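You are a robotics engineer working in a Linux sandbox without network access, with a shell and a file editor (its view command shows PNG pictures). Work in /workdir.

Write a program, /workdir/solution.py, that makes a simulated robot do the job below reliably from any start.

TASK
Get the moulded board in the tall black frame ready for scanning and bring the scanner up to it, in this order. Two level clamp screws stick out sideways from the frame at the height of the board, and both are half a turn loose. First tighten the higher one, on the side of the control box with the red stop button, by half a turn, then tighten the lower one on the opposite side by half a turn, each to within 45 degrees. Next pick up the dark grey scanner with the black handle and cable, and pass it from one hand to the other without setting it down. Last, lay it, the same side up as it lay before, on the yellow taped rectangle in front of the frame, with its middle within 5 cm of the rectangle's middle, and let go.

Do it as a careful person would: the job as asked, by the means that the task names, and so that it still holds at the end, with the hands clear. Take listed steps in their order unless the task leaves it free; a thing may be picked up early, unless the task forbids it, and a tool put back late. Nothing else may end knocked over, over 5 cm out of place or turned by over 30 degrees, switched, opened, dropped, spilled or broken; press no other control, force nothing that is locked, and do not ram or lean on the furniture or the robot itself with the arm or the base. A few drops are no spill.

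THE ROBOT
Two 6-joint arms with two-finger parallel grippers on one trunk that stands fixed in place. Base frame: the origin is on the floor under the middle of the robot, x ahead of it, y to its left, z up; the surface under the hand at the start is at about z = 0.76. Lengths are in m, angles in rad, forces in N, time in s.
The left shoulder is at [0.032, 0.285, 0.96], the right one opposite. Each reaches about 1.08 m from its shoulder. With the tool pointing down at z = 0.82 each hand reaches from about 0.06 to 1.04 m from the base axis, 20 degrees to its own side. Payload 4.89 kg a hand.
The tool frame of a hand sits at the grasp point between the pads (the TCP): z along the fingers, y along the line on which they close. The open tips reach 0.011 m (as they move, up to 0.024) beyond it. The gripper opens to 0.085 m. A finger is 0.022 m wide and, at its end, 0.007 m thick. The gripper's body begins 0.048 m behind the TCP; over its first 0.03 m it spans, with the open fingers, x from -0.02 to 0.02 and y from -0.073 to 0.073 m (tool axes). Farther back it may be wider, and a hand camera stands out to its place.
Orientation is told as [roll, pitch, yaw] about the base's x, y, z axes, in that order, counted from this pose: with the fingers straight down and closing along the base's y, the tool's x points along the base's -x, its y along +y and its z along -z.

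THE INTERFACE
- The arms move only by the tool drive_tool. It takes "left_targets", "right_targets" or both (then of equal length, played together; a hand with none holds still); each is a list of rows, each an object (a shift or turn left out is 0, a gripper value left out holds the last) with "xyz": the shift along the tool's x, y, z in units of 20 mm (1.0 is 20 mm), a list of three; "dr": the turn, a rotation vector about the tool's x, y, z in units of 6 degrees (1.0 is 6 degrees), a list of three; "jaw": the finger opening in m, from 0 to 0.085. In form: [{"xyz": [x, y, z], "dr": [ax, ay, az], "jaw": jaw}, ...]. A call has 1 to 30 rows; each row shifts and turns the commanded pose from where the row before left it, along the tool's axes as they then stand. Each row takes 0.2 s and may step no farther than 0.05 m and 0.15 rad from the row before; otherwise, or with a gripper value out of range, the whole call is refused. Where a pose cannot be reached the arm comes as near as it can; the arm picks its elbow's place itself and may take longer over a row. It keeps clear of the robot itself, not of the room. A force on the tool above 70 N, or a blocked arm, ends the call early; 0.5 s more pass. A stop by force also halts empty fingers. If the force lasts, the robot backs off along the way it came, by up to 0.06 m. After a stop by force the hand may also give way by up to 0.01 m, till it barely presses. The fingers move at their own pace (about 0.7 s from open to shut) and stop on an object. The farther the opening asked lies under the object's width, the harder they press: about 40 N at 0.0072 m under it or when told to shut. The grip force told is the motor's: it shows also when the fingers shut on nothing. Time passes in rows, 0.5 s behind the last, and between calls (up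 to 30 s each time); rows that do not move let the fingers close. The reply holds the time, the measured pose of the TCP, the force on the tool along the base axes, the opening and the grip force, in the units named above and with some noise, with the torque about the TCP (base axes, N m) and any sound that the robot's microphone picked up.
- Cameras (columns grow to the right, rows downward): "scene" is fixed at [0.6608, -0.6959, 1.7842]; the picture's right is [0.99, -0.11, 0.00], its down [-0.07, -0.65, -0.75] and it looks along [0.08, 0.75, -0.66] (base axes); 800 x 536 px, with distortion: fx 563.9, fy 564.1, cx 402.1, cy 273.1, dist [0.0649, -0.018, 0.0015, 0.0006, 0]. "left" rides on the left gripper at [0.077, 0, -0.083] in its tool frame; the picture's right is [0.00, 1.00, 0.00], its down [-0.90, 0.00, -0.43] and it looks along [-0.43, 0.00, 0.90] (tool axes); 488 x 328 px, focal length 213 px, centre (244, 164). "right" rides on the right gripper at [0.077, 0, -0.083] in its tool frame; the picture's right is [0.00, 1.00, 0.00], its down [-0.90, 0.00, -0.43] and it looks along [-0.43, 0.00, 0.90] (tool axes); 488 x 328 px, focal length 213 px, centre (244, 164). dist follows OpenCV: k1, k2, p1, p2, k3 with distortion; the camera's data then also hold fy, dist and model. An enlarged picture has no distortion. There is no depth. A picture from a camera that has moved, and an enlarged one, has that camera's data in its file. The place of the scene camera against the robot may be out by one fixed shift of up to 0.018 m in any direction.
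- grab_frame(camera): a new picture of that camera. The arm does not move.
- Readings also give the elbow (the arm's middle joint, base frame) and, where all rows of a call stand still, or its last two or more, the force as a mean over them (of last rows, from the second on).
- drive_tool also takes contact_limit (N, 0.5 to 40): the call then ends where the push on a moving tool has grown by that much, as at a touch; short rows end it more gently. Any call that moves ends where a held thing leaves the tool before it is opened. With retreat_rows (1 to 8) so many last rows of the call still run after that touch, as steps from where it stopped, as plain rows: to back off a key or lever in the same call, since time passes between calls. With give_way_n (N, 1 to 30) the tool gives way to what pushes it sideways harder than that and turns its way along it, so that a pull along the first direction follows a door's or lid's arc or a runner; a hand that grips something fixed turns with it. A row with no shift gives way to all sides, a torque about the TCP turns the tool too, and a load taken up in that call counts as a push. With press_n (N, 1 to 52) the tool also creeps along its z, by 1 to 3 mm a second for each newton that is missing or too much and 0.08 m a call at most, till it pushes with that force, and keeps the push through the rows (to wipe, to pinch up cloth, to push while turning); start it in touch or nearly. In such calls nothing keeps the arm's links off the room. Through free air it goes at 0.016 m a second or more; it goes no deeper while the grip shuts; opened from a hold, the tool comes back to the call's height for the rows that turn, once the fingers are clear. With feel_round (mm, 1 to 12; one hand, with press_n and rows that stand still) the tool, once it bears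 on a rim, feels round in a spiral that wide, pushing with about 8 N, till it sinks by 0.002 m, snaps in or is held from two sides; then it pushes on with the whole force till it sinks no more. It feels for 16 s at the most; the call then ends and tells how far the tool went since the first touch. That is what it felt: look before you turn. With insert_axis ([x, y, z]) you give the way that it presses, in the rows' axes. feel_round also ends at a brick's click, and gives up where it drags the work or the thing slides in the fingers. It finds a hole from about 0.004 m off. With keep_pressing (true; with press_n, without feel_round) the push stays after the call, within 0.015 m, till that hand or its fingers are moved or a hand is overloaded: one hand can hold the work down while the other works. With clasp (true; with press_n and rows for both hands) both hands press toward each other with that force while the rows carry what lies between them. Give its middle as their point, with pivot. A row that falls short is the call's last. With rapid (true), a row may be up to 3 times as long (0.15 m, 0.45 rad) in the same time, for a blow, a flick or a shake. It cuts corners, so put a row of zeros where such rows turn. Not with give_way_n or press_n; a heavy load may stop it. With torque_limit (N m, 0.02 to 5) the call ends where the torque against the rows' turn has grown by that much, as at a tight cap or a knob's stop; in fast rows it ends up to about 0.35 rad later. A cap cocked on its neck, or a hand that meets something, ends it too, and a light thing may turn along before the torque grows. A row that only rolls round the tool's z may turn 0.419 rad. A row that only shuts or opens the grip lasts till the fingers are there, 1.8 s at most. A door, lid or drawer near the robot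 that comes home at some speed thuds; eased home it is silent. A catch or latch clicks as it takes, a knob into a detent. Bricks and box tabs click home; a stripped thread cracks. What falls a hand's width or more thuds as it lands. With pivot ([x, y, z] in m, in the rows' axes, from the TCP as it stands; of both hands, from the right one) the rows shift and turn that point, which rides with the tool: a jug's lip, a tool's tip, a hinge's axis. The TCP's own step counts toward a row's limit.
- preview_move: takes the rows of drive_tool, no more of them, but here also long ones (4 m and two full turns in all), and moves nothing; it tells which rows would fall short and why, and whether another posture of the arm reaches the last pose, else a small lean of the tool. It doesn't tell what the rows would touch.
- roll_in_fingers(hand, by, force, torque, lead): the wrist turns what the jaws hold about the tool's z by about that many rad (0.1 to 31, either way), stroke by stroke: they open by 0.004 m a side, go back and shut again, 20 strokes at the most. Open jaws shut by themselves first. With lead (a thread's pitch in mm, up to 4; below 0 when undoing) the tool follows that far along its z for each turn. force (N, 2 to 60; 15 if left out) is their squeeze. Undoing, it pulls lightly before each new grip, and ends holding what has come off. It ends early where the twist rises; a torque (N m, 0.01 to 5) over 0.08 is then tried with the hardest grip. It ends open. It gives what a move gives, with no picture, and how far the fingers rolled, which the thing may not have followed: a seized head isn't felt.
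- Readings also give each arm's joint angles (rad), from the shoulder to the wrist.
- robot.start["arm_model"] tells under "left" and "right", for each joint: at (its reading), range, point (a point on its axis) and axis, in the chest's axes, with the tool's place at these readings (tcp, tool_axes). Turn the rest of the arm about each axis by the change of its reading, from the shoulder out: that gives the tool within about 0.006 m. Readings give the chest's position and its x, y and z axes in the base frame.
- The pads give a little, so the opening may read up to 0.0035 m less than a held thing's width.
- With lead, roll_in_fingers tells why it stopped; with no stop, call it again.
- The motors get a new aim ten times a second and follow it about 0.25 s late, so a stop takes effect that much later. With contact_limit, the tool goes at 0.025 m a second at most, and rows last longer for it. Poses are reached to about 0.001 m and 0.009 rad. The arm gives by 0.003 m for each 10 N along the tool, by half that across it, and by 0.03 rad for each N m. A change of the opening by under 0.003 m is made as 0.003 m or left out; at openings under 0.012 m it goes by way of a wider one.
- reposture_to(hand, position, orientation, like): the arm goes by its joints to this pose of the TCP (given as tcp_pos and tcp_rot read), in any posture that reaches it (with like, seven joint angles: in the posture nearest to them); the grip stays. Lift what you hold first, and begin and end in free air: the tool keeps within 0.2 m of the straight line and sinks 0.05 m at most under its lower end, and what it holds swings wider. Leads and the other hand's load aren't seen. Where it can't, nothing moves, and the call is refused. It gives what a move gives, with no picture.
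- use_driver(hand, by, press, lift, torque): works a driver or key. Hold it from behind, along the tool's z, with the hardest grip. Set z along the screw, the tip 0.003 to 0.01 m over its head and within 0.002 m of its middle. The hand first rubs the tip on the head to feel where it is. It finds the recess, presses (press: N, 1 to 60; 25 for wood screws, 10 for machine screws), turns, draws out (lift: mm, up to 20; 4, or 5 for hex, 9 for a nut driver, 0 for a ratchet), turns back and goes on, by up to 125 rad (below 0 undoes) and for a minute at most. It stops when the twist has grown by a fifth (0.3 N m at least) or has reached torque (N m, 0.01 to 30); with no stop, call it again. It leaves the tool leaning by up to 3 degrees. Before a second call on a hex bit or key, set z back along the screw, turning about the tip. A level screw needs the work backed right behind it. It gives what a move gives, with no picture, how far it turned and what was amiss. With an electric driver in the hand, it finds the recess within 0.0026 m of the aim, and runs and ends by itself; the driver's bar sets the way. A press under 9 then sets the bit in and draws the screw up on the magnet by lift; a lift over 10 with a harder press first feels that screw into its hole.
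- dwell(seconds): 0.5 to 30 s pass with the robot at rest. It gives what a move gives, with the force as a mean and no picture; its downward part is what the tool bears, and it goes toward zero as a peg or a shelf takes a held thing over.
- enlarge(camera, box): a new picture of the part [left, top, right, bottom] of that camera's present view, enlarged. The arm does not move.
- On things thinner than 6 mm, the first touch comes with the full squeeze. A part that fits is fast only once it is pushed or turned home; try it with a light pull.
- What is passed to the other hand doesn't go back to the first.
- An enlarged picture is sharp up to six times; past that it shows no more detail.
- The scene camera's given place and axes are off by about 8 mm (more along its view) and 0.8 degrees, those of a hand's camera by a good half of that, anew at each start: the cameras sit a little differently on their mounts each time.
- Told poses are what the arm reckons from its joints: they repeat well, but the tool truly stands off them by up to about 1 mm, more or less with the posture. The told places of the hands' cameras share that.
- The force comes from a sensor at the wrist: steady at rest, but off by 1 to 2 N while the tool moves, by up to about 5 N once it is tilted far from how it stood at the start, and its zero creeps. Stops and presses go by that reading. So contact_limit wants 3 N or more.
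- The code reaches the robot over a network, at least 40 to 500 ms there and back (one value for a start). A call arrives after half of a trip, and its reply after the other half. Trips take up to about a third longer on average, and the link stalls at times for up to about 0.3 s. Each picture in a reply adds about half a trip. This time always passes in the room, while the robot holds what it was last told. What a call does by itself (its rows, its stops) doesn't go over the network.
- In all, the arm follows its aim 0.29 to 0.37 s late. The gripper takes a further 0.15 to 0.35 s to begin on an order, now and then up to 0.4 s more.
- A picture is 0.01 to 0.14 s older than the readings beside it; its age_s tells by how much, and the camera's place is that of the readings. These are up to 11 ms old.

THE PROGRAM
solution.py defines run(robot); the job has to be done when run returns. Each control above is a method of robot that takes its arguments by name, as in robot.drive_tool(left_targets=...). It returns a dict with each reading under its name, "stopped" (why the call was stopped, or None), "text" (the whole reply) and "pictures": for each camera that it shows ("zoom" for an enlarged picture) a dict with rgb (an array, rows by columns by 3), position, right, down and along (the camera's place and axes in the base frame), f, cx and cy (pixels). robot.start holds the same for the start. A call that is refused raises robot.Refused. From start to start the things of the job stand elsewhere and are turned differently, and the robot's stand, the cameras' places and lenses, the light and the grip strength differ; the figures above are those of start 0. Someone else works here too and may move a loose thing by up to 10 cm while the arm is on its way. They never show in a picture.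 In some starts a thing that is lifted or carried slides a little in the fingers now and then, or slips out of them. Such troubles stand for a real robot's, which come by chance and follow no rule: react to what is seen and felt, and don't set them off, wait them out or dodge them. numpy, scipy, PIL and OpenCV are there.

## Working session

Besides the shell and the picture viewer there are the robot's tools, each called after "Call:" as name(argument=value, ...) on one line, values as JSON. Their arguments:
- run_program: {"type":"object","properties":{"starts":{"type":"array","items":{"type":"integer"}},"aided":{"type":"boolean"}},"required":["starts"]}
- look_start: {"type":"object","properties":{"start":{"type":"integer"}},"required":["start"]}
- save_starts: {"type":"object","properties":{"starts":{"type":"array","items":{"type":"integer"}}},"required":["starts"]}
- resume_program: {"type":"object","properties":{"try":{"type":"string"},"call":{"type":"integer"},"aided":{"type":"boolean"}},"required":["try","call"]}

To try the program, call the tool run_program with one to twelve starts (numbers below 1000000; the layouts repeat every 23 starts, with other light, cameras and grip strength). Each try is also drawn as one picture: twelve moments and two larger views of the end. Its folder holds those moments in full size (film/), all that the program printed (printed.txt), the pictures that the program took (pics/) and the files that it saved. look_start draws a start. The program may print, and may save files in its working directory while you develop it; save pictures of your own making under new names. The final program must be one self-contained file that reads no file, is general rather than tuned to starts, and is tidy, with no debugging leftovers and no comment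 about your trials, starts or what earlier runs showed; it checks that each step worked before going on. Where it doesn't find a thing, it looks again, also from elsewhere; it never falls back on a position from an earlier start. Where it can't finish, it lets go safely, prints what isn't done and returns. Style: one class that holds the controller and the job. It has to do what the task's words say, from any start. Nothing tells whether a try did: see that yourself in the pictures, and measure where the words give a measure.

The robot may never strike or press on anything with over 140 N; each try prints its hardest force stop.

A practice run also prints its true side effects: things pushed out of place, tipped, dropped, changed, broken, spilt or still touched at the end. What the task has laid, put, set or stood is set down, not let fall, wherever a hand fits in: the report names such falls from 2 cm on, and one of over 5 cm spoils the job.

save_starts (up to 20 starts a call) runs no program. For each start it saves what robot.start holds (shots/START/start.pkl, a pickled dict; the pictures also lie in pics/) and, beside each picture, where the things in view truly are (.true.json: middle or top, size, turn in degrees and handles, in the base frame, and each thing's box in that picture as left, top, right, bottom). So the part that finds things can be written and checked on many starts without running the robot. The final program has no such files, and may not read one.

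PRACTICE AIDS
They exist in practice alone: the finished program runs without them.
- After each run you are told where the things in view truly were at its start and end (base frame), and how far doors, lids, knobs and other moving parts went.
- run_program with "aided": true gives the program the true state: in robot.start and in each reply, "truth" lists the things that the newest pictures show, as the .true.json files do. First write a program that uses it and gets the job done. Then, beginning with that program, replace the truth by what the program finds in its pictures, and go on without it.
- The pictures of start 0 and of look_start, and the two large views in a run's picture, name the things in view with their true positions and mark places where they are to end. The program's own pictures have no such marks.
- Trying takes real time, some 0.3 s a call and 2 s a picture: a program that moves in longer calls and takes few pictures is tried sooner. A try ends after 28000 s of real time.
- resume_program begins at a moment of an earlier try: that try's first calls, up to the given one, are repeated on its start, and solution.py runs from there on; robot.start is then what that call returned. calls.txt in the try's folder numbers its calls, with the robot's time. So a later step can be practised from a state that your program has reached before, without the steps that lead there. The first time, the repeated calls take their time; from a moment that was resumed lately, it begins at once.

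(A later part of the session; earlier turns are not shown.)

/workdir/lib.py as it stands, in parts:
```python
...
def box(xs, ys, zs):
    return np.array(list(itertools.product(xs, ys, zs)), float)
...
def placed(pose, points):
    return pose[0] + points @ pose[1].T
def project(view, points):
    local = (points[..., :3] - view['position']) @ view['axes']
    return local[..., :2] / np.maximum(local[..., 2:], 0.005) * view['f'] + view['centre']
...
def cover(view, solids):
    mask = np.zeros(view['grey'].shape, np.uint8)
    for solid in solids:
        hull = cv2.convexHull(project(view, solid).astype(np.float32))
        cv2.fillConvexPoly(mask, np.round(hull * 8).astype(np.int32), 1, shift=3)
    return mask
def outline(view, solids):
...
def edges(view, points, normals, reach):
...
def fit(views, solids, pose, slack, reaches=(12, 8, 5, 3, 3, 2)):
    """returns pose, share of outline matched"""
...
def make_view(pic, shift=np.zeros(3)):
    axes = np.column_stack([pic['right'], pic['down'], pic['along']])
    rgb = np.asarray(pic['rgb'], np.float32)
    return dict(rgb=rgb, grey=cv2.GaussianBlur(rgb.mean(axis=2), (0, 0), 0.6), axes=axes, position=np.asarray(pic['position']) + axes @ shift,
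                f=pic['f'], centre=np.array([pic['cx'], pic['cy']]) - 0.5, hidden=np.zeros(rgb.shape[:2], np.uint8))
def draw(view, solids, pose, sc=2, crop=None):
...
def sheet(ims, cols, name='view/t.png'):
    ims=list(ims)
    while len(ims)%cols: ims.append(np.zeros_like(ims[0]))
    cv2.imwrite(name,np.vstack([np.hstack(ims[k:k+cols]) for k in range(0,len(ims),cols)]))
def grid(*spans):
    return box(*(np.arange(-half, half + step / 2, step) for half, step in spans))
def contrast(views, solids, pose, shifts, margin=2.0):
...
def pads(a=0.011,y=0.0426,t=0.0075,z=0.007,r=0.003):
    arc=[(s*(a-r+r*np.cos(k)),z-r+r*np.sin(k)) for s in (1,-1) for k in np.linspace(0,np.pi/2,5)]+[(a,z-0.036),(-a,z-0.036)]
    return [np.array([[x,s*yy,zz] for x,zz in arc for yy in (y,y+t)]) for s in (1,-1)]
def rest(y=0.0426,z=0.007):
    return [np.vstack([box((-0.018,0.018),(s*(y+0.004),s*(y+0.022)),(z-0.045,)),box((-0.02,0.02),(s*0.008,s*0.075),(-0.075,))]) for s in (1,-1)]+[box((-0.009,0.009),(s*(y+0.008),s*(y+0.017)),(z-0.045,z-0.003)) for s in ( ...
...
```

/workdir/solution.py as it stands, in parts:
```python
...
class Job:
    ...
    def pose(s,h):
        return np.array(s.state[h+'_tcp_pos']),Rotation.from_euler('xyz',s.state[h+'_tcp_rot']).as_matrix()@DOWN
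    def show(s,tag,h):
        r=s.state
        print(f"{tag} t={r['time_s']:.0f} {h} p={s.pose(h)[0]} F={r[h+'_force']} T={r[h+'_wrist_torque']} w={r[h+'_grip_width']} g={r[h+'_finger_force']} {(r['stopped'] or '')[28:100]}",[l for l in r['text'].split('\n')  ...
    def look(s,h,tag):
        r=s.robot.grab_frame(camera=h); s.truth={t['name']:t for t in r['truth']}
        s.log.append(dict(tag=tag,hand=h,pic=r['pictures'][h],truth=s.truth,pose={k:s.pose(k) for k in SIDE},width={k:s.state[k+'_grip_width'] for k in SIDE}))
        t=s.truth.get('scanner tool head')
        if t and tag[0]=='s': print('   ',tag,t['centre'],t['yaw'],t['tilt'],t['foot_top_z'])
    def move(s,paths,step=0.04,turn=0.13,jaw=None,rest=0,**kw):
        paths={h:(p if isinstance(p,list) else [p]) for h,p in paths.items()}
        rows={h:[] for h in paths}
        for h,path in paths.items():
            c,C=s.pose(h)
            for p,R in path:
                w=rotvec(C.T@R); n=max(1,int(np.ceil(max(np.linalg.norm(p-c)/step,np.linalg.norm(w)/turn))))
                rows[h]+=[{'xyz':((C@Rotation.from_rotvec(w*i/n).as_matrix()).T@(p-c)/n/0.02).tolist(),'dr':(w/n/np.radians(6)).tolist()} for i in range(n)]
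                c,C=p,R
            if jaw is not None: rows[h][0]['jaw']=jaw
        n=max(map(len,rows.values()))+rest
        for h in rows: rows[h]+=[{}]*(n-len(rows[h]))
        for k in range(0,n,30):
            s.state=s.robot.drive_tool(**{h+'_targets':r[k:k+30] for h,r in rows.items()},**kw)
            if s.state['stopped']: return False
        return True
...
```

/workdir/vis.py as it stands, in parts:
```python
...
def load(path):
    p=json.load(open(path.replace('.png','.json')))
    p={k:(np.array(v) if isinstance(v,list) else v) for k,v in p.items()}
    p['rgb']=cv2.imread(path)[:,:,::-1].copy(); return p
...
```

View /workdir/view/t.png

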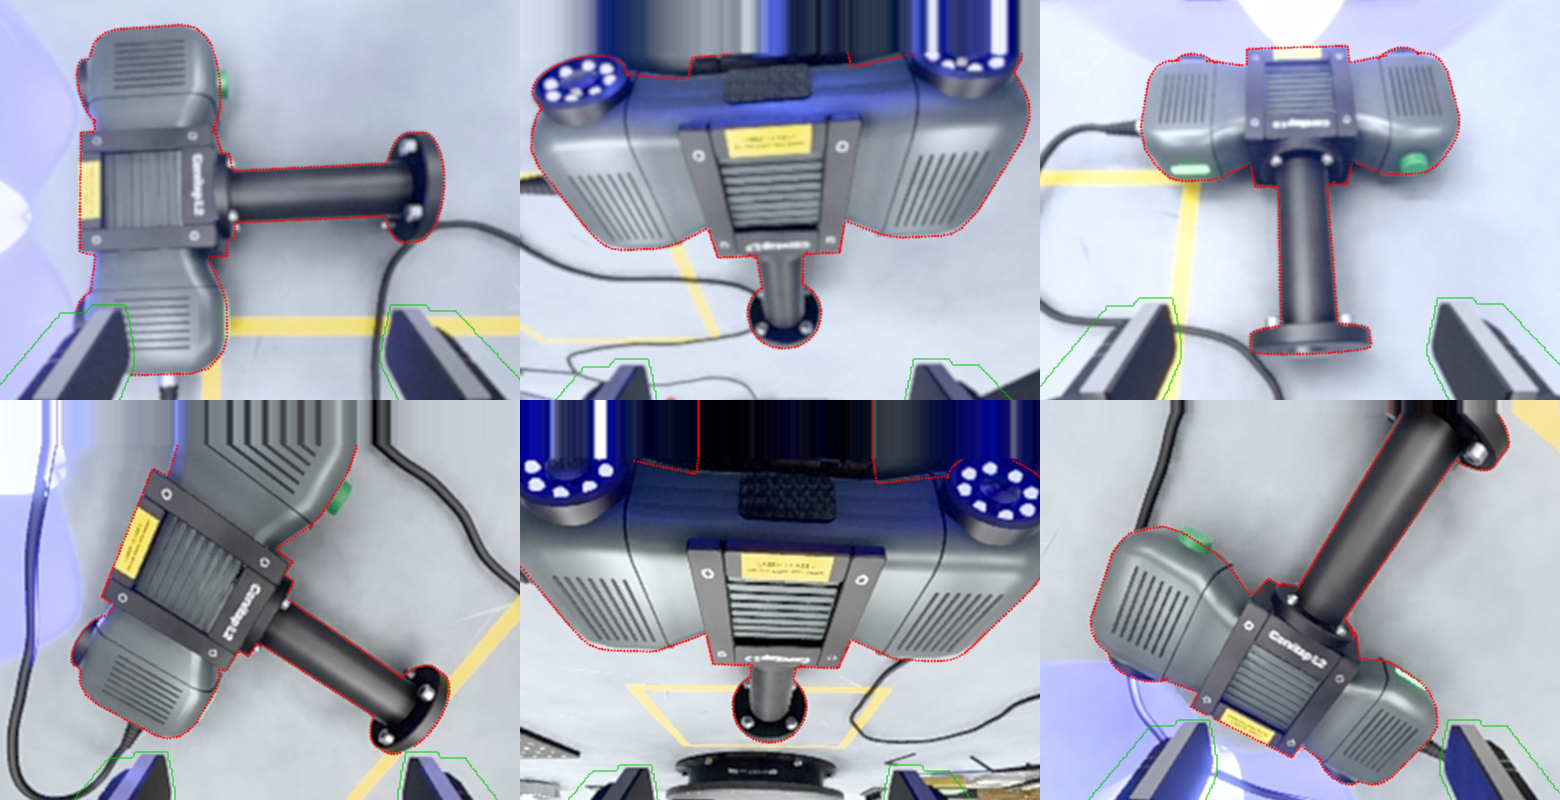

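```bash
cd /workdir; cat >> lib.py <<'EOF'
PADS=pads(a=0.011,r=0.004,z=0.0105,t=0.007); REST=rest(z=0.0105)
def mounts(L):
    out={}
    for h in ('left','right'):
        E=[e for e in L if e['hand']==h and e['width'][h]>0.084 and e['pic']['f']<300][:3]
        if not E: continue
        vs=[make_view(e['pic']) for e in E]
        v=dict(vs[0],grey=np.max([w['grey'] for w in vs],axis=0),position=np.mean([e['pose'][h][1].T@(w['position']-e['pose'][h][0]) for e,w in zip(E,vs)],axis=0),axes=np.mean([e['pose'][h][1].T@w['axes'] for e,w in zip(E,vs)],axis=0))
        v['hidden']=cover(v,REST)
        g=grid((0.012,0.001),(0.012,0.001),(0.02,0.002))@v['axes'].T
        p1=(g[np.argmax(contrast([v],PADS,(np.zeros(3),np.eye(3)),g))],np.eye(3))
        v['hidden']=cover(v,[placed(p1,r) for r in REST])
        p1,q=fit([v],PADS,p1,[0.004]*3+[0,0,0],reaches=(4,3,2))
        out[h]=(-p1[0]@v['axes'],cv2.dilate(cover(v,[placed(p1,s) for s in PADS+REST]),np.ones((5,5),np.uint8)),q)
    return out
def views(L,M,tag,hand=None):
    return [dict(make_view(e['pic'],M[e['hand']][0]),hidden=M[e['hand']][1]) for e in L if e['tag']==tag and hand in (None,e['hand'])]
EOF
cat > t4.py <<'EOF'
from lib import *
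import pickle
np.set_printoptions(precision=4,suppress=True,linewidth=200)
L=pickle.load(open('runs/012_start6/log.pkl','rb')); M=mounts(L); print({h:(m[0],m[2]) for h,m in M.items()})
V=views(L,M,'far')+views(L,M,'near')
names='fx rx py w z0 z1 cw'.split(); x=np.array([-0.035,0.045,0.2,0.01,0.96,1.28,0.01]); x0=x.copy(); sig=np.array([0.002,0.02,0.01,0.003,0.02,0.02,0.003])
def frame(x):
    fx,rx,py,w,z0,z1,cw=x
    S=[box((a-w,a+w),(s*py-w,s*py+w),(z0,1.5)) for a in (fx,rx) for s in (1,-1)]
    S+=[box((a-cw,a+cw),(-py,py),(z-cw,z+cw)) for a in (fx,rx) for z in (z0,z1)]
    return [s+[1.1,0,0] for s in S]
for reach in (12,12,8,8,6,4,3,3,2,2,2):
    A=[];b=[];W=[]
    for v in V[:4] if reach>6 else V:
        base=frame(x); alt=[frame(x+1e-5*e) for e in np.eye(len(x))]
        sol=[np.hstack([base[j]]+[a[j] for a in alt]) for j in range(len(base))]
        P,N=outline(v,sol); m,wt=edges(v,P,N,reach); uv=project(v,P)
        A.append(np.column_stack([((project(v,P[:,3+3*c:])-uv)*N).sum(1)/1e-5 for c in range(len(x))])*sig);b.append(m);W.append(wt)
    A=np.vstack(A);b=np.concatenate(b);W=np.concatenate(W); st=np.zeros(len(x))
    for sc in (reach,reach/2,reach/3,reach/3):
        t=W/(1+((b-A@st)/sc)**2)**2; st=np.linalg.solve(A.T*t@A+4*np.eye(len(x)),A.T*t@b-4*(x-x0)/sig)
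    x+=st*sig
print(np.mean(W*(abs(b-A@st)<1.5)),dict(zip(names,x.round(4))))
sheet([draw(v,frame(x),(np.zeros(3),np.eye(3)),1.6,(520,500)) for v in (V[2],V[3],V[5])],3)
EOF
time python3 t4.py
```

```text
{'left': (array([ 0.0012, -0.0045, -0.0111]), 0.9481397867202759), 'right': (array([-0.002 ,  0.0066, -0.0022]), 0.9226292371749878)}
0.6124585 {'fx': np.float64(-0.0347), 'rx': np.float64(0.0355), 'py': np.float64(0.2054), 'w': np.float64(0.0095), 'z0': np.float64(0.9652), 'z1': np.float64(1.2697), 'cw': np.float64(0.0088)}
real	0m1.152s
user	0m1.155s
sys	0m0.204s
```

View /workdir/view/t.png

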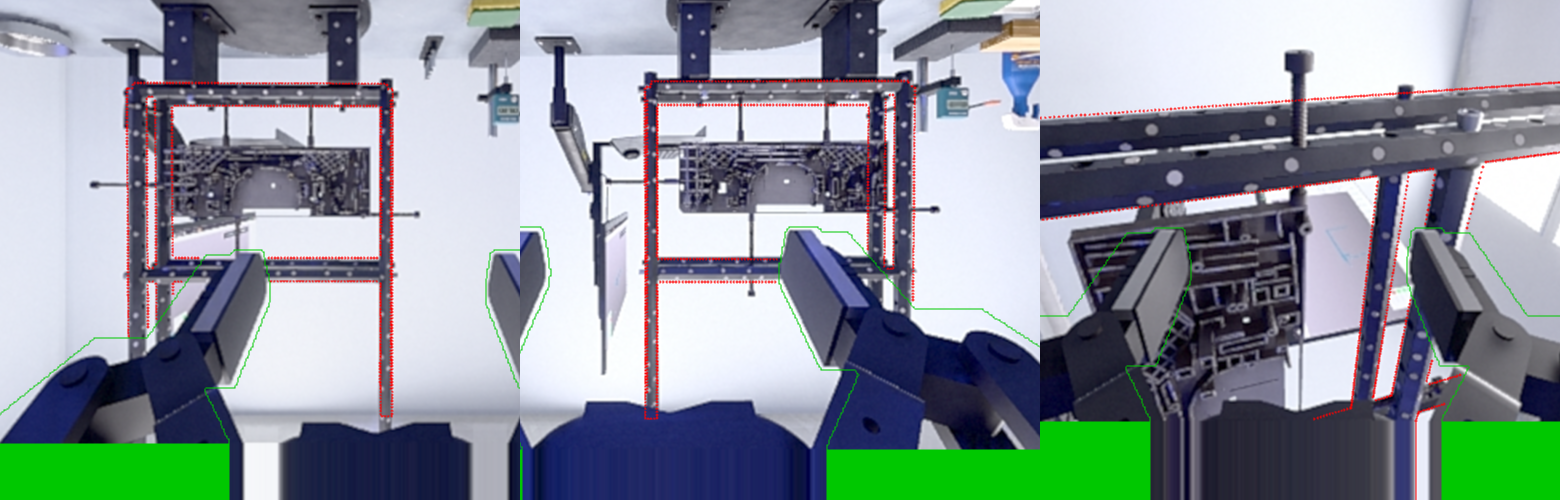

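```bash
cd /workdir; cat > main.py <<'EOF'
"""Tighten the frame's two clamp screws, pass the scanner from hand to hand and lay it on the tape.

Things are found by matching the outlines of simple solid models to the hand cameras' pictures.
A pose is a pair (position, axes); angles are in degrees unless a name says otherwise.
"""
import itertools

import cv2
import numpy as np
from scipy.spatial.transform import Rotation

X, Y, Z = np.eye(3)
ORIGIN = (np.zeros(3), np.eye(3))
DOWN = np.diag([-1.0, 1.0, -1.0])
SIDE = {'left': 1, 'right': -1}
OTHER = {'left': 'right', 'right': 'left'}
TABLE = 0.76
WIDE_OPEN = 0.085
FINGERTIPS = 0.023          # beyond the TCP, with the fingers on the handle


# ---------------------------------------------------------------- geometry

def rot(axis, degrees):
    return Rotation.from_rotvec(np.radians(degrees) * np.asarray(axis, float)).as_matrix()


def rotvec(axes):
    return Rotation.from_matrix(axes).as_rotvec()


def wrap(degrees, middle=0.0, period=360.0):
    return (degrees - middle + period / 2) % period - period / 2 + middle


def yaw_of(axes):
    return np.degrees(np.arctan2(axes[1, 0] - axes[0, 1], axes[0, 0] + axes[1, 1]))


def tool_axes(fingers, camera):
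    return np.column_stack([camera, np.cross(fingers, camera), fingers])


def placed(pose, points):
    return pose[0] + points @ pose[1].T


def compose(outer, inner):
    return placed(outer, inner[0]), outer[1] @ inner[1]


def inverse(pose):
    return -pose[0] @ pose[1], pose[1].T


def shifted(pose, shift):
    return pose[0] + shift, pose[1]


def backed(tool, distance):
    return shifted(tool, -distance * tool[1][:, 2])


def turned(pose, point, axis, degrees):
    turn = rot(axis, degrees)
    return point + turn @ (pose[0] - point), turn @ pose[1]


def near(one, other, distance, degrees):
    return (np.linalg.norm(one[0] - other[0]) < distance
            and np.linalg.norm(rotvec(one[1].T @ other[1])) < np.radians(degrees))


# ---------------------------------------------------------------- shapes: lists of convex solids

def box(xs, ys, zs):
    return np.array(list(itertools.product(xs, ys, zs)), float)


def grid(halves, step):
    return box(*(np.linspace(-half, half, 2 * round(half / step) + 1) for half in halves))


def rod(radius, ys, x=0.0):
    return np.array([[x + radius * np.cos(a), y, radius * np.sin(a)]
                     for y in ys for a in np.radians(np.arange(0, 360, 10))])


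def rounded(radius, *spans):
    ball = np.array([rot(Z, a) @ rot(Y, b) @ X for a in range(0, 360, 30) for b in range(-90, 91, 30)])
    low, high = np.transpose(spans)
    return np.vstack([corner + radius * ball[(ball * (corner - (low + high) / 2) > -1e-9).all(axis=1)]
                      for corner in box(*zip(low + radius, high - radius))])


def mirrored(solid, axis):
    return [solid, solid * (1 - 2 * axis)]


def gripper(width):
    """A hand in its tool frame; the first two solids are the finger pads."""
    inner = width / 2
    tip = 0.024 - 0.0135 * (width / WIDE_OPEN) ** 2.5
    profile = [(0.007 + 0.004 * np.cos(a), tip - 0.004 + 0.004 * np.sin(a)) for a in np.linspace(0, np.pi / 2, 5)]
    pad = np.vstack([box((-x, x), (inner, inner + 0.007), [z]) for x, z in profile + [(0.011, tip - 0.036)]])
    backing = box((-0.009, 0.009), (inner + 0.008, inner + 0.017), (tip - 0.045, tip - 0.003))
    link = np.vstack([box((-0.018, 0.018), (inner + 0.004, inner + 0.028), [tip - 0.043]),
                      box((-0.02, 0.02), (0.008, 0.075), [-0.075])])
    palm = box((-0.02, 0.02), (-0.04, 0.04), (-0.08, -0.048))
    wrist = box((-0.07, 0.04), (-0.045, 0.045), (-0.13, -0.08))
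    return mirrored(pad, Y) + mirrored(backing, Y) + mirrored(link, Y) + [palm, wrist]


# The frame: origin on the table under its middle, x from its front to its back.
FRAME = ([box((x - 0.0095, x + 0.0095), (y - 0.0095, y + 0.0095), (0.195, 0.72))
          for x in (-0.035, 0.035) for y in (-0.205, 0.205)]
         + [box((x - 0.009, x + 0.009), (-0.205, 0.205), (z - 0.009, z + 0.009))
            for x in (-0.035, 0.035) for z in (0.205, 0.51)])

# A clamp screw: origin in its head, y outward along its axis.
SCREW = [rod(0.0065, (-0.004, 0.0036)), rod(0.004, (-0.032, -0.004))]
HEAD_WIDTH = 0.013
HEAD_FACE = 0.004
SOCKET_WIDTH = 0.0061

TAPE = (mirrored(box((0.098, 0.11), (-0.125, 0.125), [0]), X)
        + mirrored(box((-0.11, 0.11), (0.113, 0.125), [0]), Y))

# The scanner: origin on the handle's axis beside the body, y from handle to lenses, z up as it lies.
SCANNER = ([rod(0.0152, (-0.089, 0.012)), rod(0.0312, (-0.097, -0.089)), rod(0.025, (0.012, 0.018)),
            box((-0.0328, 0.0328), (0.0183, 0.091), (-0.0255, 0.0255))]
           + mirrored(np.vstack([rounded(0.0183, (0.0445, 0.1005), (0.0178, 0.0925), (-0.027, 0.027)),
                                 rounded(0.012, (0.02, 0.05), (0.032, 0.089), (-0.0205, 0.0205))]), X)
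           + mirrored(rod(0.0177, (0.085, 0.0977), 0.072), X))
HANDLE_WIDTH = 0.031
SCANNER_MIDDLE = np.array([-0.007, 0.018, 0.0])
SCANNER_CHIN = np.array([0.0, 0.09, -0.026])      # the edge it tips on when lifted by the handle
SCANNER_AT_REST = (0.0285 * Z, rot(X, -1.9))      # against the point of the table under it


def handle_grip(along, depth, camera, roll=0.0):
    """The tool on the scanner's handle, in the scanner's frame, with its tips depth beyond the axis."""
    axes = rot(Y, roll) @ tool_axes(-Z, camera)
    return backed((along * Y, axes), FINGERTIPS - depth)


# ---------------------------------------------------------------- vision

def project(view, points):
    local = (points - view['camera'][0]) @ view['camera'][1]
    return local[..., :2] / np.maximum(local[..., 2:], 0.005) * view['f'] + view['centre']


def sample(image, pixels, outside=0):
    pixels = pixels.astype(np.float32)
    return cv2.remap(image, pixels[..., 0], pixels[..., 1], cv2.INTER_LINEAR, borderValue=outside)


def in_front(view, shape, pose):
    solids = (placed(pose, solid) for solid in shape)
    return [solid for solid in solids if ((solid - view['camera'][0]) @ view['camera'][1][:, 2]).max() > 0.02]


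def cover(view, shape, pose):
    """The mask of the pixels that a shape covers."""
    mask = np.zeros(view['grey'].shape, np.uint8)
    for solid in in_front(view, shape, pose):
        hull = cv2.convexHull(project(view, solid).astype(np.float32))
        cv2.fillConvexPoly(mask, np.round(hull * 8).astype(np.int32), 1, shift=3)
    return mask


def outline(view, shape, pose):
    """Points in space on the visible outline of a shape, and its outward normals in the picture."""
    points, normals = [], []
    for solid in in_front(view, shape, pose):
        pixels = project(view, solid)
        ring = cv2.convexHull(pixels.astype(np.float32), returnPoints=False)[:, 0]
        ring = np.append(ring, ring[0])
        sides = np.diff(pixels[ring], axis=0)
        lengths = np.linalg.norm(sides, axis=1) + 1e-6
        way = np.append(0, np.cumsum(lengths))
        at = np.linspace(0, way[-1], int(np.clip(way[-1] / 2, 3, 800)))[1:-1]
        k = np.searchsorted(way, at) - 1
        share = ((at - way[k]) / lengths[k])[:, None]
        points.append(solid[ring[k]] * (1 - share) + solid[ring[k + 1]] * share)
        normals.append(sides[k, ::-1] * [1, -1] / lengths[k, None])
    if not points:
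        return np.empty((0, 3)), np.empty((0, 2))
    points, normals = np.vstack(points), np.vstack(normals)
    beside = project(view, points)[:, None] + normals[:, None] * [[-2.0], [2.5]]
    free = ((sample(cover(view, shape, pose), beside, 1)[:, 1] == 0)
            & ~sample(view['hidden'], beside, 1).any(axis=1))
    return points[free], normals[free]


def contrast(views, shape, pose, shifts, margin):
    """For each shift of the pose, how much darker the shape is than what lies a margin outside it."""
    total = np.zeros(len(shifts))
    for view in views:
        points, normals = outline(view, shape, pose)
        if len(points) < 8:
            continue
        every = len(points) // 150 + 1
        pixels = project(view, points[::every] + shifts[:, None])
        across = normals[::every] * margin * view['f'] / np.linalg.norm(points.mean(axis=0) - view['camera'][0])
        rise = sample(view['grey'], pixels + across, 128) - sample(view['grey'], pixels - across, 128)
        total += np.clip(rise / 60, -1, 1).mean(axis=1)
    return total / len(views)


def edges(view, points, normals, reach):
    """How many pixels along each normal the dark-to-bright edge lies, and how clear it is (0 to 1)."""
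    steps = np.arange(-reach - 1.5, reach + 1.6, 0.5)
    profile = sample(view['grey'], project(view, points)[:, None] + normals[:, None] * steps[:, None])
    rise = profile[:, 4:] - profile[:, :-4]
    peak = (rise[:, 1:-1] >= rise[:, :-2]) & (rise[:, 1:-1] >= rise[:, 2:])
    best = np.argmax(peak * rise[:, 1:-1] * (1 - 0.5 * (steps[3:-3] / reach) ** 2), axis=1)
    before, top, after = (rise[np.arange(len(best)), best + k] for k in range(3))
    fraction = np.clip(0.25 * (after - before) / np.maximum(2 * top - before - after, 1e-3), -0.25, 0.25)
    return steps[3 + best] + fraction, np.clip((top - 8) / 25, 0, 1) * peak.any(axis=1)


def fit(views, shape, pose, slack):
    """Draw a pose onto the edges in the views; gives it with the share of the outline that matches.

    slack: how far it may shift along (m) and turn about (rad) each of its own axes.
    """
    slack = np.append(slack, 0.5)       # the seventh unknown is the edges' common bias in pixels
    state = np.zeros(7)
    fitted, match = pose, 0.0
    for reach in (8, 5, 4, 3, 2):
        slopes, misses, weights = [], [], []
        for view in views:
            points, normals = outline(view, shape, fitted)
            if len(points) < 8:
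                continue
            miss, weight = edges(view, points, normals, reach)
            pixels = project(view, points)
            flows = list(pose[1].T) + [np.cross(axis, points - fitted[0]) for axis in pose[1].T]
            columns = [((project(view, points + 1e-5 * flow) - pixels) * normals).sum(axis=1) / 1e-5 for flow in flows]
            slopes.append(np.column_stack(columns + [np.ones(len(points))]) * slack)
            misses.append(miss - state[6] * slack[6])
            weights.append(weight)
        if not slopes:
            return pose, 0.0
        slopes, misses, weights = np.vstack(slopes), np.concatenate(misses), np.concatenate(weights)
        step = np.zeros(7)
        for scale in (reach, reach / 2, reach / 3, reach / 3):
            trusted = slopes.T * weights / (1 + ((misses - slopes @ step) / scale) ** 2) ** 2
            step = np.linalg.solve(trusted @ slopes + 4 * np.eye(7), trusted @ misses - 4 * state)
        state += step
        change = state * slack
        fitted = compose(pose, (change[:3], Rotation.from_rotvec(change[3:6]).as_matrix()))
        match = float(np.mean(weights * (abs(misses - slopes @ step) < 1.5)))
    return fitted, match


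def find(views, shape, guesses, shifts, margin, slack, least):
    """The pose that matches best among the shifted guesses, or None if it matches less than least."""
    ranked = []
    for guess in guesses:
        scores = contrast(views, shape, guess, shifts, margin)
        ranked.append((scores.max(), shifted(guess, shifts[scores.argmax()])))
    ranked.sort(key=lambda entry: -entry[0])
    pose, match = max((fit(views, shape, guess, slack) for _, guess in ranked[:4]), key=lambda entry: entry[1])
    return pose if match >= least else None


def yellow_as_dark(view):
    red, green, blue = cv2.split(cv2.GaussianBlur(view['rgb'], (0, 0), 0.7))
    return dict(view, grey=128 + 2 * blue - red - green)


def socket_angle(view, screw):
    """The clockwise angle (0 to 60) of the hexagon in a screw's head, or None if it isn't clear."""
    shade = np.log(cv2.GaussianBlur(view['grey'], (0, 0), 0.8) + 10)
    shifts = grid((0.002, 0, 0.002), 0.000125)
    sides = [box([SOCKET_WIDTH / 2 + gap], [HEAD_FACE], np.linspace(-0.0015, 0.0015, 8)) for gap in (-0.0002, 0.0002)]
    angles = np.arange(0, 60, 2)
    scores = []
    for angle in angles:
        rims = (np.vstack([side @ rot(Y, angle + 60 * k) for k in range(6)]) for side in sides)
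        inner, outer = (sample(shade, project(view, placed(screw, rim + shifts[:, None]))) for rim in rims)
        steps = abs((outer - inner).reshape(len(shifts), -1, 2).mean(axis=2))
        scores.append(np.sqrt(steps).mean(axis=1).max())
    return float(angles[np.argmax(scores)]) if max(scores) > 1.08 * min(scores) else None


# ---------------------------------------------------------------- the robot and its job

class Job:
    STROKE = 36             # the wrist's swing about a screw for each new grip
    MIDDLE_PITCH = 10       # the fingers point this far below level in the middle of that swing
    HEAD_AHEAD = 0.006      # the middle of the shut pads, beyond the TCP
    HANG = 38               # the scanner tips this far in the first hand before its flange bears on the palm
    PASS_PITCH = 10         # nose up at the handover, so that the body leans on the second hand's fingers
    PASS_ROLL = 27          # the second hand comes in this far round the handle, to clear the first

    def __init__(self, robot):
        self.robot = robot
        self.state = robot.start
        self.mount = {hand: np.zeros(3) for hand in SIDE}     # corrections of the cameras' told places
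        self.frame = None
        self.tape = None
        self.holder = None          # the hand that carries the scanner
        self.in_hand = None         # the scanner's pose in that hand's tool frame
        self.to_do = ['tighten the higher screw', 'tighten the lower screw',
                      'pass the scanner from hand to hand', 'lay the scanner on the tape']

    # ------------------------------------------------------------ moving

    def tool(self, hand):
        axes = Rotation.from_euler('xyz', self.state[hand + '_tcp_rot']).as_matrix() @ DOWN
        return np.array(self.state[hand + '_tcp_pos']), axes

    def grips(self, hand, width):
        return (abs(self.state[hand + '_grip_width'] - width) < 0.005
                and self.state[hand + '_finger_force'] > 5)

    def rows(self, hand, path, step, radians):
        """Rows that lead in straight lines from where the tool is through the poses of a path."""
        rows = []
        for (start, axes), (end, end_axes) in zip([self.tool(hand)] + path, path):
            turn = rotvec(axes.T @ end_axes)
            count = max(1, int(np.ceil(max(np.linalg.norm(end - start) / step, np.linalg.norm(turn) / radians))))
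            for k in range(count):
                shift = (end - start) / count @ axes @ Rotation.from_rotvec(turn * k / count).as_matrix()
                rows.append({'xyz': (shift / 0.02).tolist(), 'dr': (np.degrees(turn) / count / 6).tolist()})
        return rows

    def drive(self, rows, **options):
        """Play each hand's rows; False if that was stopped."""
        count = max(map(len, rows.values()))
        for first in range(0, count, 30):
            targets = {hand + '_targets': (own + [{}] * (count - len(own)))[first:first + 30]
                       for hand, own in rows.items()}
            self.state = self.robot.drive_tool(**targets, **options)
            if self.state['stopped']:
                return False
        return True

    def move(self, hand, *path, step=0.025, radians=0.1, **options):
        return self.drive({hand: self.rows(hand, list(path), step, radians) + [{}]}, **options)

    def jaw(self, hand, width):
        self.drive({hand: [{'jaw': width}, {}, {}]})

    def route(self, hand, goal):
        """A path through free air that turns the wrist the way round that stays within its range."""
        start = self.tool(hand)
        yaws = [wrap(yaw_of(axes @ DOWN), -20 * SIDE[hand]) for _, axes in (start, goal)]
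        if abs(yaws[0] - yaws[1]) < 90:
            return [goal]
        between = np.append((start[0][:2] + goal[0][:2]) / 2, max(start[0][2], goal[0][2]))
        return [(between, rot(Z, np.mean(yaws)) @ DOWN), goal]

    def fly(self, goals):
        for _ in range(2):
            if self.drive({hand: self.rows(hand, self.route(hand, goal), 0.035, 0.13) + [{}]
                           for hand, goal in goals.items()}):
                return
        raise RuntimeError('an arm was stopped on its way: ' + self.state['stopped'])

    def reaches(self, hand, *path):
        rows = self.rows(hand, self.route(hand, path[0]) + list(path[1:]), 0.15, 0.4)
        return 'every row is in reach' in self.robot.preview_move(**{hand + '_targets': rows})['text']

    @staticmethod
    def parked(hand):
        return np.array([0.42, 0.36 * SIDE[hand], TABLE + 0.44]), DOWN

    # ------------------------------------------------------------ looking

    def view(self, hand, picture):
        """A picture with its camera's corrected pose and a mask of what the two hands hide."""
        axes = np.column_stack([picture['right'], picture['down'], picture['along']])
        rgb = np.asarray(picture['rgb'], np.float32)
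        view = {'rgb': rgb, 'grey': cv2.GaussianBlur(rgb.mean(axis=2), (0, 0), 0.6),
                'camera': (picture['position'] + axes @ self.mount[hand], axes),
                'f': picture['f'], 'centre': np.array([picture['cx'], picture['cy']]) - 0.5}
        hands = [cover(view, gripper(self.state[each + '_grip_width']), self.tool(each)) for each in SIDE]
        return dict(view, hidden=cv2.dilate(hands[0] | hands[1], np.ones((5, 5), np.uint8)))

    def look(self, hand):
        return self.view(hand, self.robot.grab_frame(camera=hand)['pictures'][hand])

    def look_with_both(self, x, y, height, axes):
        self.fly({hand: (np.array([x, y * side, TABLE + height]), axes) for hand, side in SIDE.items()})
        return [self.look(hand) for hand in SIDE]

    def calibrate(self):
        """Learn how each camera sits on its mount from where its own open pads show."""
        backlit = {hand: [] for hand in SIDE}
        found = {}
        self.drive({hand: [{'jaw': WIDE_OPEN}, {}] for hand in SIDE})
        for pitch in (0, -30, -65, -45, 15):
            for hand, view in zip(SIDE, self.look_with_both(0.5, 0.2, 0.5, rot(Y, pitch) @ DOWN)):
                backlit[hand].append(dict(view, camera=compose(inverse(self.tool(hand)), view['camera'])))
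            if len(backlit['left']) < 3:
                continue
            for hand, views in backlit.items():
                shape = gripper(self.state[hand + '_grip_width'])
                camera = tuple(np.mean([view['camera'][k] for view in views], axis=0) for k in range(2))
                view = dict(views[0], camera=camera, grey=np.max([view['grey'] for view in views], axis=0))
                pads = ORIGIN
                for halves, least in (((0.012, 0.012, 0.021), 0.0), ((0, 0, 0), 0.6)):
                    view['hidden'] = cover(view, shape[2:], pads)
                    pads = find([view], shape[:2], [pads], grid(halves, 0.0015) @ camera[1].T,
                                0.001, [0.004] * 3 + [0] * 3, least)
                if pads:
                    found[hand] = -pads[0] @ camera[1]
            if len(found) == 2:
                self.mount = found
                return
        raise RuntimeError('the hand cameras do not show the fingers clearly')

    def find_frame(self):
        """Find the frame and, roughly, the screw that sticks out on each hand's side of it."""
        guesses = [(np.array([x, 0, TABLE]), rot(Z, yaw)) for x in np.arange(0.9, 1.3, 0.06) for yaw in range(-24, 25, 6)]
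        for x, y in ((0.6, 0.2), (0.56, 0.3), (0.64, 0.14)):
            views = [view for height in (0.5, 0.38) for view in self.look_with_both(x, y, height, rot(Y, -65) @ DOWN)]
            self.frame = find(views, FRAME, guesses, grid((0.03, 0.25, 0), 0.01), 0.007,
                              [0.02, 0.02, 0.01, 0, 0, 0.05], 0.35)
            if not self.frame:
                continue
            screws = {hand: find(views, SCREW,
                                 [compose(self.frame, (np.array([-0.035, 0.27 * side, z]), rot(Z, 90 - 90 * side)))
                                  for z in np.arange(0.27, 0.48, 0.04)],
                                 grid((0, 0.03, 0.02), 0.0015) @ self.frame[1].T, 0.004, [0.003] * 3 + [0] * 3, 0.3)
                      for hand, side in SIDE.items()}
            if all(screws.values()):
                return screws
        raise RuntimeError('the frame with its two clamp screws was not found')

    # ------------------------------------------------------------ the screws

    def at_screw(self, screw, pitch, back=0.0, inward=0.0):
        """The tool across a screw's head from the front of the frame, its camera on the outer side."""
        outward = screw[1][:, 1]
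        axes = rot(self.frame[1][:, 1], pitch) @ tool_axes(self.frame[1][:, 0], outward)
        return backed((screw[0] - inward * outward, axes), self.HEAD_AHEAD + back)

    def find_head(self, hand, rough):
        for stations in (((10, 0.12, 0.08), (-13, 0.06, 0.05), (30, 0.06, 0.05)),
                         ((0, 0.1, 0.04), (20, 0.05, 0.07), (-5, 0.05, 0.07))):
            views = []
            for station in stations:
                self.fly({hand: self.at_screw(rough, *station)})
                views.append(self.look(hand))
            screw = find(views, SCREW, [rough], grid([0.015] * 3, 0.0015), 0.002, [0.005] * 3 + [0] * 3, 0.45)
            if screw:
                return screw
        raise RuntimeError('a screw head could not be made out from near by')

    def read_socket(self, hand, screw):
        column, row = self.head_pixel[hand]
        zoom = self.robot.enlarge(camera=hand, box=[column - 41, row - 28, column + 41, row + 27])
        return socket_angle(self.view(hand, zoom['pictures']['zoom']), screw)

    def tighten(self, hand, rough):
        """Turn a screw clockwise by half a turn in short strokes, checking each on its hexagon socket."""
        first = self.MIDDLE_PITCH + SIDE[hand] * self.STROKE / 2
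        self.fly({hand: self.at_screw(rough, self.MIDDLE_PITCH, 0.35), OTHER[hand]: self.parked(OTHER[hand])})
        done, screw = 0.0, None
        for _ in range(12):
            if not screw:
                screw = self.find_head(hand, rough)
                self.move(hand, self.at_screw(screw, first, 0.05))
                self.jaw(hand, 0.035)
                self.move(hand, self.at_screw(screw, first), contact_limit=8)
                self.head_pixel = {hand: np.round(project(self.look(hand), placed(screw, HEAD_FACE * Y))).astype(int).tolist()}
                socket = self.read_socket(hand, screw)
            self.jaw(hand, 0.0)
            if not self.grips(hand, HEAD_WIDTH):
                self.jaw(hand, WIDE_OPEN)
                self.move(hand, backed(self.tool(hand), 0.06))
                screw = None
                continue
            before = self.tool(hand)
            stroke = min(self.STROKE + 6, 180 - done) if done > 130 else self.STROKE
            self.drive({hand: [{'dr': [-stroke / 10 / 6, 0, 0]}] * 10 + [{}]}, pivot=[0, 0, self.HEAD_AHEAD])
            swing = -np.degrees(rotvec(before[1].T @ self.tool(hand)[1])[0])
            self.jaw(hand, 0.035)
            readings = [self.read_socket(hand, screw)]
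            self.move(hand, self.at_screw(screw, first))
            readings.append(self.read_socket(hand, screw))
            seen = readings[1] if None not in readings and abs(wrap(readings[0] - readings[1], 0, 60)) < 9 else None
            if socket is not None:
                if seen is not None:
                    swing = wrap(seen - socket, swing - 11, 60)
                seen = socket + swing
            socket = seen
            done += swing
            if done > 170:
                break
        self.move(hand, backed(self.tool(hand), 0.06), self.at_screw(rough, self.MIDDLE_PITCH, 0.35))
        if abs(done - 180) > 40:
            raise RuntimeError(f'a screw was turned by {done:.0f} degrees instead of 180')

    # ------------------------------------------------------------ the scanner

    def lying(self, point, yaw):
        return compose((np.append(point[:2], self.tape[0][2]), rot(Z, yaw)), SCANNER_AT_REST)

    def scanner(self):
        return compose(self.tool(self.holder), self.in_hand)

    def holding(self):
        return self.holder is not None and self.grips(self.holder, HANDLE_WIDTH)

    def carry(self, *poses, step=0.015, **options):
        """Take the scanner through these poses of its own; False if that was stopped or it is lost."""
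        path = [compose(pose, inverse(self.in_hand)) for pose in poses]
        return self.move(self.holder, *path, step=step, radians=0.07, **options) and self.holding()

    def goal(self, hand):
        """Where a hand lays the scanner: facing the frame, turned a little to suit that hand's wrist."""
        yaw = yaw_of(self.frame[1]) - 90 + 15 * SIDE[hand]
        return self.lying(self.tape[0] - rot(Z, yaw) @ SCANNER_MIDDLE, yaw)

    def survey(self):
        """Find the tape and the lying scanner from high above the table."""
        for station in ((0.48, 0.17, 0.5), (0.6, 0.17, 0.45), (0.4, 0.28, 0.55), (0.55, 0.3, 0.55)):
            views = self.look_with_both(*station, DOWN)
            self.tape = self.tape or find(
                [yellow_as_dark(view) for view in views], TAPE,
                [compose(self.frame, (-0.35 * X, rot(Z, yaw))) for yaw in range(-90, 90, 6)],
                grid((0.2, 0.25, 0), 0.008), 0.006, [0.01, 0.01, 0.003, 0, 0, 0.05], 0.3)
            if not self.tape:
                continue
            scanner = find(views, SCANNER, [self.lying(0.6 * X, yaw) for yaw in range(0, 360, 8)],
                           grid((0.36, 0.42, 0), 0.012), 0.009, [0.01, 0.01, 0.005, 0.02, 0.02, 0.1], 0.45)
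            if scanner:
                return scanner
        raise RuntimeError('the scanner was not found lying on the table' if self.tape else 'the tape was not found')

    def look_at_lying(self, hand, expected):
        """The scanner as a hand sees it from close above, also if it has been moved a little."""
        views = [self.look(hand)]
        slack = [0.01, 0.01, 0.004, 0.02, 0.02, 0.1]
        return (find(views, SCANNER, [expected], grid((0.012, 0.012, 0), 0.003), 0.004, slack, 0.6)
                or find(views, SCANNER, [self.lying(expected[0], yaw) for yaw in range(0, 360, 6)],
                        grid((0.14, 0.14, 0), 0.008), 0.007, slack, 0.5))

    def pick_up(self, scanner, hands):
        """Grip the middle of the handle from above and lift till the scanner hangs clear of the table."""
        grip = handle_grip(-0.042, 0.026, -Y)
        grasp = compose(scanner, grip)
        by_nearness = sorted(hands, key=lambda hand: -SIDE[hand] * grasp[0][1])
        hand = next((hand for hand in by_nearness if self.reaches(hand, backed(grasp, 0.17), grasp)), None)
        if not hand:
            raise RuntimeError('the scanner lies out of reach')
        self.fly({OTHER[hand]: self.parked(OTHER[hand])})
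        height = 0.17
        for _ in range(6):
            self.fly({hand: backed(grasp, height)})
            expected, scanner = scanner, self.look_at_lying(hand, scanner)
            if not scanner:
                return False
            grasp = compose(scanner, grip)
            if not near(scanner, expected, 0.015, 8):
                height = 0.17
                if not self.reaches(hand, backed(grasp, height), grasp):
                    return False
            elif height > 0.1:
                height = 0.07
            else:
                break
        else:
            return False
        self.move(hand, backed(grasp, 0.06))
        self.jaw(hand, 0.055)
        self.move(hand, grasp, contact_limit=8)
        still = self.look_at_lying(hand, scanner)
        if not (near(self.tool(hand), grasp, 0.008, 4) and still and near(still, scanner, 0.008, 6)):
            return False
        self.jaw(hand, 0.0)
        if not self.grips(hand, HANDLE_WIDTH):
            return False
        self.holder = hand
        tool = self.tool(hand)
        across = scanner[1][:, 0]
        self.in_hand = compose(inverse(tool), turned(scanner, tool[0], across, -self.HANG))
        arc = [(turned(tool, placed(scanner, SCANNER_CHIN), across, -angle)[0], tool[1]) for angle in (15, 30, 45)]
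        return self.move(hand, *arc, shifted(arc[-1], 0.02 * Z), step=0.008) and self.holding()

    def watch(self):
        """Measure with both cameras how the scanner sits in the hand; False if it isn't seen there."""
        if not self.holding():
            return False
        tool, expected = self.tool(self.holder), self.scanner()
        closing = tool[1][:, 1] * np.sign(tool[1][:, 1] @ expected[1][:, 0])
        seen = find([self.look(hand) for hand in SIDE], SCANNER,
                    [turned(expected, tool[0], closing, -angle) for angle in range(-15, 55, 3)],
                    grid((0, 0.018, 0.018), 0.002) @ expected[1].T, 0.003,
                    [0.002, 0.005, 0.005, 0.05, 0.08, 0.02], 0.4)
        if seen:
            self.in_hand = compose(inverse(tool), seen)
        return seen is not None

    def taking_grip(self, hand):
        return handle_grip(-0.002, 0.0185, Y, -self.PASS_ROLL * SIDE[hand])

    def present(self):
        """Hold the scanner low over the tape, facing the frame, under the free hand's camera."""
        free = OTHER[self.holder]
        goal, hanging = self.goal(free), self.scanner()
        back = -self.frame[1][:, 0]
        clear = (np.append((goal[0] + 0.09 * back)[:2], hanging[0][2]), hanging[1])
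        turn = (wrap(yaw_of(goal[1]), -90) - wrap(yaw_of(hanging[1]), -90 - 20 * SIDE[self.holder]))
        offered = (goal[0] + 0.03 * back + 0.065 * Z, goal[1] @ rot(X, self.PASS_PITCH))
        if not self.carry(*[turned(clear, clear[0], Z, share * turn) for share in np.linspace(0, 1, 5)],
                          shifted(offered, 0.02 * Z), offered):
            return False
        for distance in (0.16, 0.14, 0.18, 0.15):
            self.fly({free: backed(compose(offered, self.taking_grip(free)), distance)})
            if self.watch():
                if near(self.scanner(), offered, 0.015, 6):
                    return True
                self.carry(offered)
            if not self.holding():
                break
        return False

    def hand_over(self):
        """The free hand grips the handle against the scanner's body; then the first lets go."""
        giver, taker = self.holder, OTHER[self.holder]
        for _ in range(3):
            scanner = self.scanner()
            grasp = compose(scanner, self.taking_grip(taker))
            self.jaw(taker, 0.052)
            self.move(taker, backed(grasp, 0.06))
            if self.holding() and self.move(taker, grasp, contact_limit=5) and self.holding():
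                self.jaw(taker, 0.038)
                self.move(taker, shifted(grasp, 0.0045 * scanner[1][:, 1]), step=0.001, contact_limit=3)
                self.jaw(taker, 0.0)
                if self.grips(taker, HANDLE_WIDTH):
                    self.holder, self.in_hand = taker, compose(inverse(self.tool(taker)), scanner)
                    self.jaw(giver, 0.06)
                    raised = shifted(self.tool(giver), 0.012 * scanner[1][:, 2])
                    self.move(giver, raised, backed(raised, 0.1), step=0.01)
                    return self.holding()
            self.jaw(taker, 0.052)
            self.move(taker, backed(self.tool(taker), 0.15), step=0.015)
            self.jaw(taker, WIDE_OPEN)
            if not self.watch():
                break
        return False

    def lay_down(self, goal):
        """Lower the scanner level onto the table; False if it was lost on the way."""
        self.carry(shifted(goal, 0.05 * Z))
        self.watch()
        if self.holding() and self.carry(shifted(goal, 0.018 * Z), contact_limit=15):
            self.carry(shifted(goal, -0.008 * Z), step=0.002, contact_limit=13)
        return self.holding()

    def let_go(self):
        """Open the hands and draw them back along their fingers, the higher one first."""
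        for hand in sorted(SIDE, key=lambda hand: -self.tool(hand)[0][2]):
            if self.state[hand + '_grip_width'] < 0.04:
                self.jaw(hand, 0.041)
            if self.tool(hand)[0][2] < TABLE + 0.2:
                self.move(hand, backed(self.tool(hand), 0.12), step=0.012)
            self.jaw(hand, WIDE_OPEN)
            self.fly({hand: self.parked(hand)})
        self.holder = None

    def bring_scanner(self):
        taker, laid = None, False
        for _ in range(8):
            scanner = self.survey()
            if laid and np.linalg.norm((placed(scanner, SCANNER_MIDDLE) - self.tape[0])[:2]) < 0.03:
                self.to_do.pop(0)
                return
            laid = False
            if self.pick_up(scanner, [taker] if taker else list(SIDE)):
                goal = self.goal(OTHER[self.holder])
                if self.present() and not taker and self.hand_over():
                    taker = self.holder
                    self.to_do.pop(0)
                laid = self.holding() and self.lay_down(goal) and self.holder == taker
            self.let_go()
        raise RuntimeError('the scanner could not be handled')

    def run(self):
        try:
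            self.calibrate()
            screws = self.find_frame()
            for hand in sorted(screws, key=lambda hand: -screws[hand][0][2]):
                self.tighten(hand, screws[hand])
                self.to_do.pop(0)
            self.bring_scanner()
            print('Done: both screws are tightened and the scanner lies on the tape.')
        except (RuntimeError, self.robot.Refused) as trouble:
            print(f'Stopped, because {trouble}. Not done: {"; ".join(self.to_do)}.')


def run(robot):
    Job(robot).run()
EOF
cat > dev.py <<'EOF'

# ---- development harness
import pickle as _pk, time as _tm
np.set_printoptions(precision=4,suppress=True,linewidth=200)
_LOG=[]; _OUT=open('dev.txt','w'); _T={}
def _p(*a): print(*a,file=_OUT,flush=True)
def _slim(v): return dict(v,rgb=v['rgb'].astype(np.uint8),grey=v['grey'].astype(np.float16))
_find=find; _fit=fit; _M=[]
def fit(*a):
    r=_fit(*a); _M.append(r); return r
def find(views,shape,guesses,shifts,margin,slack,least):
    _M.clear(); t=_tm.process_time(); r=_find(views,shape,guesses,shifts,margin,slack,least)
    name={id(FRAME):'frame',id(SCREW):'screw',id(TAPE):'tape',id(SCANNER):'scanner'}.get(id(shape),'pads')
    import sys; who=sys._getframe(1).f_code.co_name
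    b=max(_M,key=lambda e:e[1]); tr=_T.get('scanner tool head') if name=='scanner' else None
    _p(f'  #{len(_LOG)} {who} {name} m={b[1]:.2f}',b[0][0],Rotation.from_matrix(b[0][1]).as_euler('ZXY',degrees=True).round(1),'' if r else 'NONE',f'{_tm.process_time()-t:.1f}s',(tr['centre'],tr['yaw'],tr['tilt']) if tr else '')
    _LOG.append(dict(name=name,who=who,views=[_slim(v) for v in views],shape=shape,args=(guesses,shifts,margin,slack,least),pose=b[0],match=b[1],truth=dict(_T)))
    return r
_sock=socket_angle
def socket_angle(view,screw):
    r=_sock(view,screw); n='upper clamp screw' if screw[0][1]>0 else 'lower clamp screw'
    _p(f'  #{len(_LOG)} socket',r,_T.get(n,{}).get('now','')); _LOG.append(dict(name='socket',who='',views=[_slim(view)],pose=screw,angle=r,truth=dict(_T)))
    return r
def run(robot):
    import sys
    class Spy:
        start=robot.start; Refused=robot.Refused
        def __getattr__(s,k):
            def f(**kw):
                r=getattr(robot,k)(**kw)
                if 'truth' in r and k in('grab_frame','enlarge'): _T.update({t['name']:t for t in r['truth']})
                if k=='preview_move' and 'every row' not in r['text']: _p('  preview',list(kw),r['text'][:200])
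                if k=='drive_tool':
                    fr=sys._getframe(1); names=[]
                    while fr and fr.f_code.co_name!='run': names.append(fr.f_code.co_name); fr=fr.f_back
                    for h in SIDE:
                        if h+'_targets' in kw and ('fly' not in names or r['stopped']):
                            _p(f"{r['time_s']:.0f} {'<'.join(names[1:3])} {h[0]} p={r[h+'_tcp_pos']} F={r[h+'_force']} w={r[h+'_grip_width']} g={r[h+'_finger_force']}",'STOP '+r['stopped'][:110] if r['stopped'] else '',[l for l in r['text'].split('\n') if 'sound' in l or 'heard' in l] or '')
                return r
            return f
    j=Job(Spy())
    if SKIP: j.tighten=lambda *a:None
    if NOSCAN: j.bring_scanner=lambda *a:None
    try: j.run()
    finally: _pk.dump(_LOG,open('log.pkl','wb'))
EOF
cat > build.sh <<'EOF'
#!/bin/bash
# build.sh SKIP NOSCAN
(cat main.py dev.py; echo "SKIP=${1:-0}; NOSCAN=${2:-0}"; [ -n "$3" ] && cat $3) > solution.py; python3 -c "import ast;ast.parse(open('solution.py').read())"
EOF
chmod +x build.sh; ./build.sh 0 0; df -h /workdir | tail -1
```

```text
/dev/vda        252G  1.7G   80G   3% /
```

Call:
run_program(starts=[0], aided=true)

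```text
start 0: the program ran to its end; ended at 292 s after 146 calls; force stops 0; side effects: none; picture: runs/016_start0/film.png
truly, at the start (base frame, m): upper clamp screw middle [1.066, 0.232, 1.168], turned to 180.0 degrees (shut 0.0, open 720.0); lower clamp screw middle [1.065, -0.24, 1.121], turned to 180.0 degrees (shut 0.0, open 720.0); scanner tool head middle [0.625, -0.045, 0.792], turned 72.0 degrees; taped scan spot top [0.795, 0.02, 0.76], turned -90.0 degrees
truly, at the end (base frame, m): upper clamp screw middle [1.066, 0.231, 1.168], turned to 1.5 degrees (shut 0.0, open 720.0); lower clamp screw middle [1.065, -0.239, 1.121], turned to 1.5 degrees (shut 0.0, open 720.0); scanner tool head middle [0.769, 0.026, 0.792], turned -75.0 degrees; taped scan spot top [0.795, 0.02, 0.76], turned -90.0 degrees
truly, parts that move: upper clamp screw turns from 0 (shut) to 720 (open) degrees: 180 at the start, 1.4 to 180 on the way, 1.5 at the end; lower clamp screw turns from 0 (shut) to 720 (open) degrees: 180 at the start, 1.5 to 180.8 on the way, 1.5 at the end; scan button slides from 0 (shut) to 3 (open) mm: -0 at the start, -0 to -0 on the way, -0 at the end; power switch turns from -13 (shut) to 13 (open) degrees: 13 at the start, 13 to 13 on the way, 13 at the end; long clamp pad slides from 0 (shut) to 2 (open) mm: 0 at the start, 0 to 0 on the way, 0 at the end; long clamp screw turns from 0 (shut) to 720 (open) degrees: 0 at the start, 0 to 0.1 on the way, 0.1 at the end; target frame turns from 0 (shut) to 270 (open) degrees: 0 at the start, 0 to 0 on the way, 0 at the end; lower clamp pad slides from 0 (shut) to 2 (open) mm: 0.6 at the start, 0 to 0.6 on the way, 0 at the end
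Done: both screws are tightened and the scanner lies on the tape.
```

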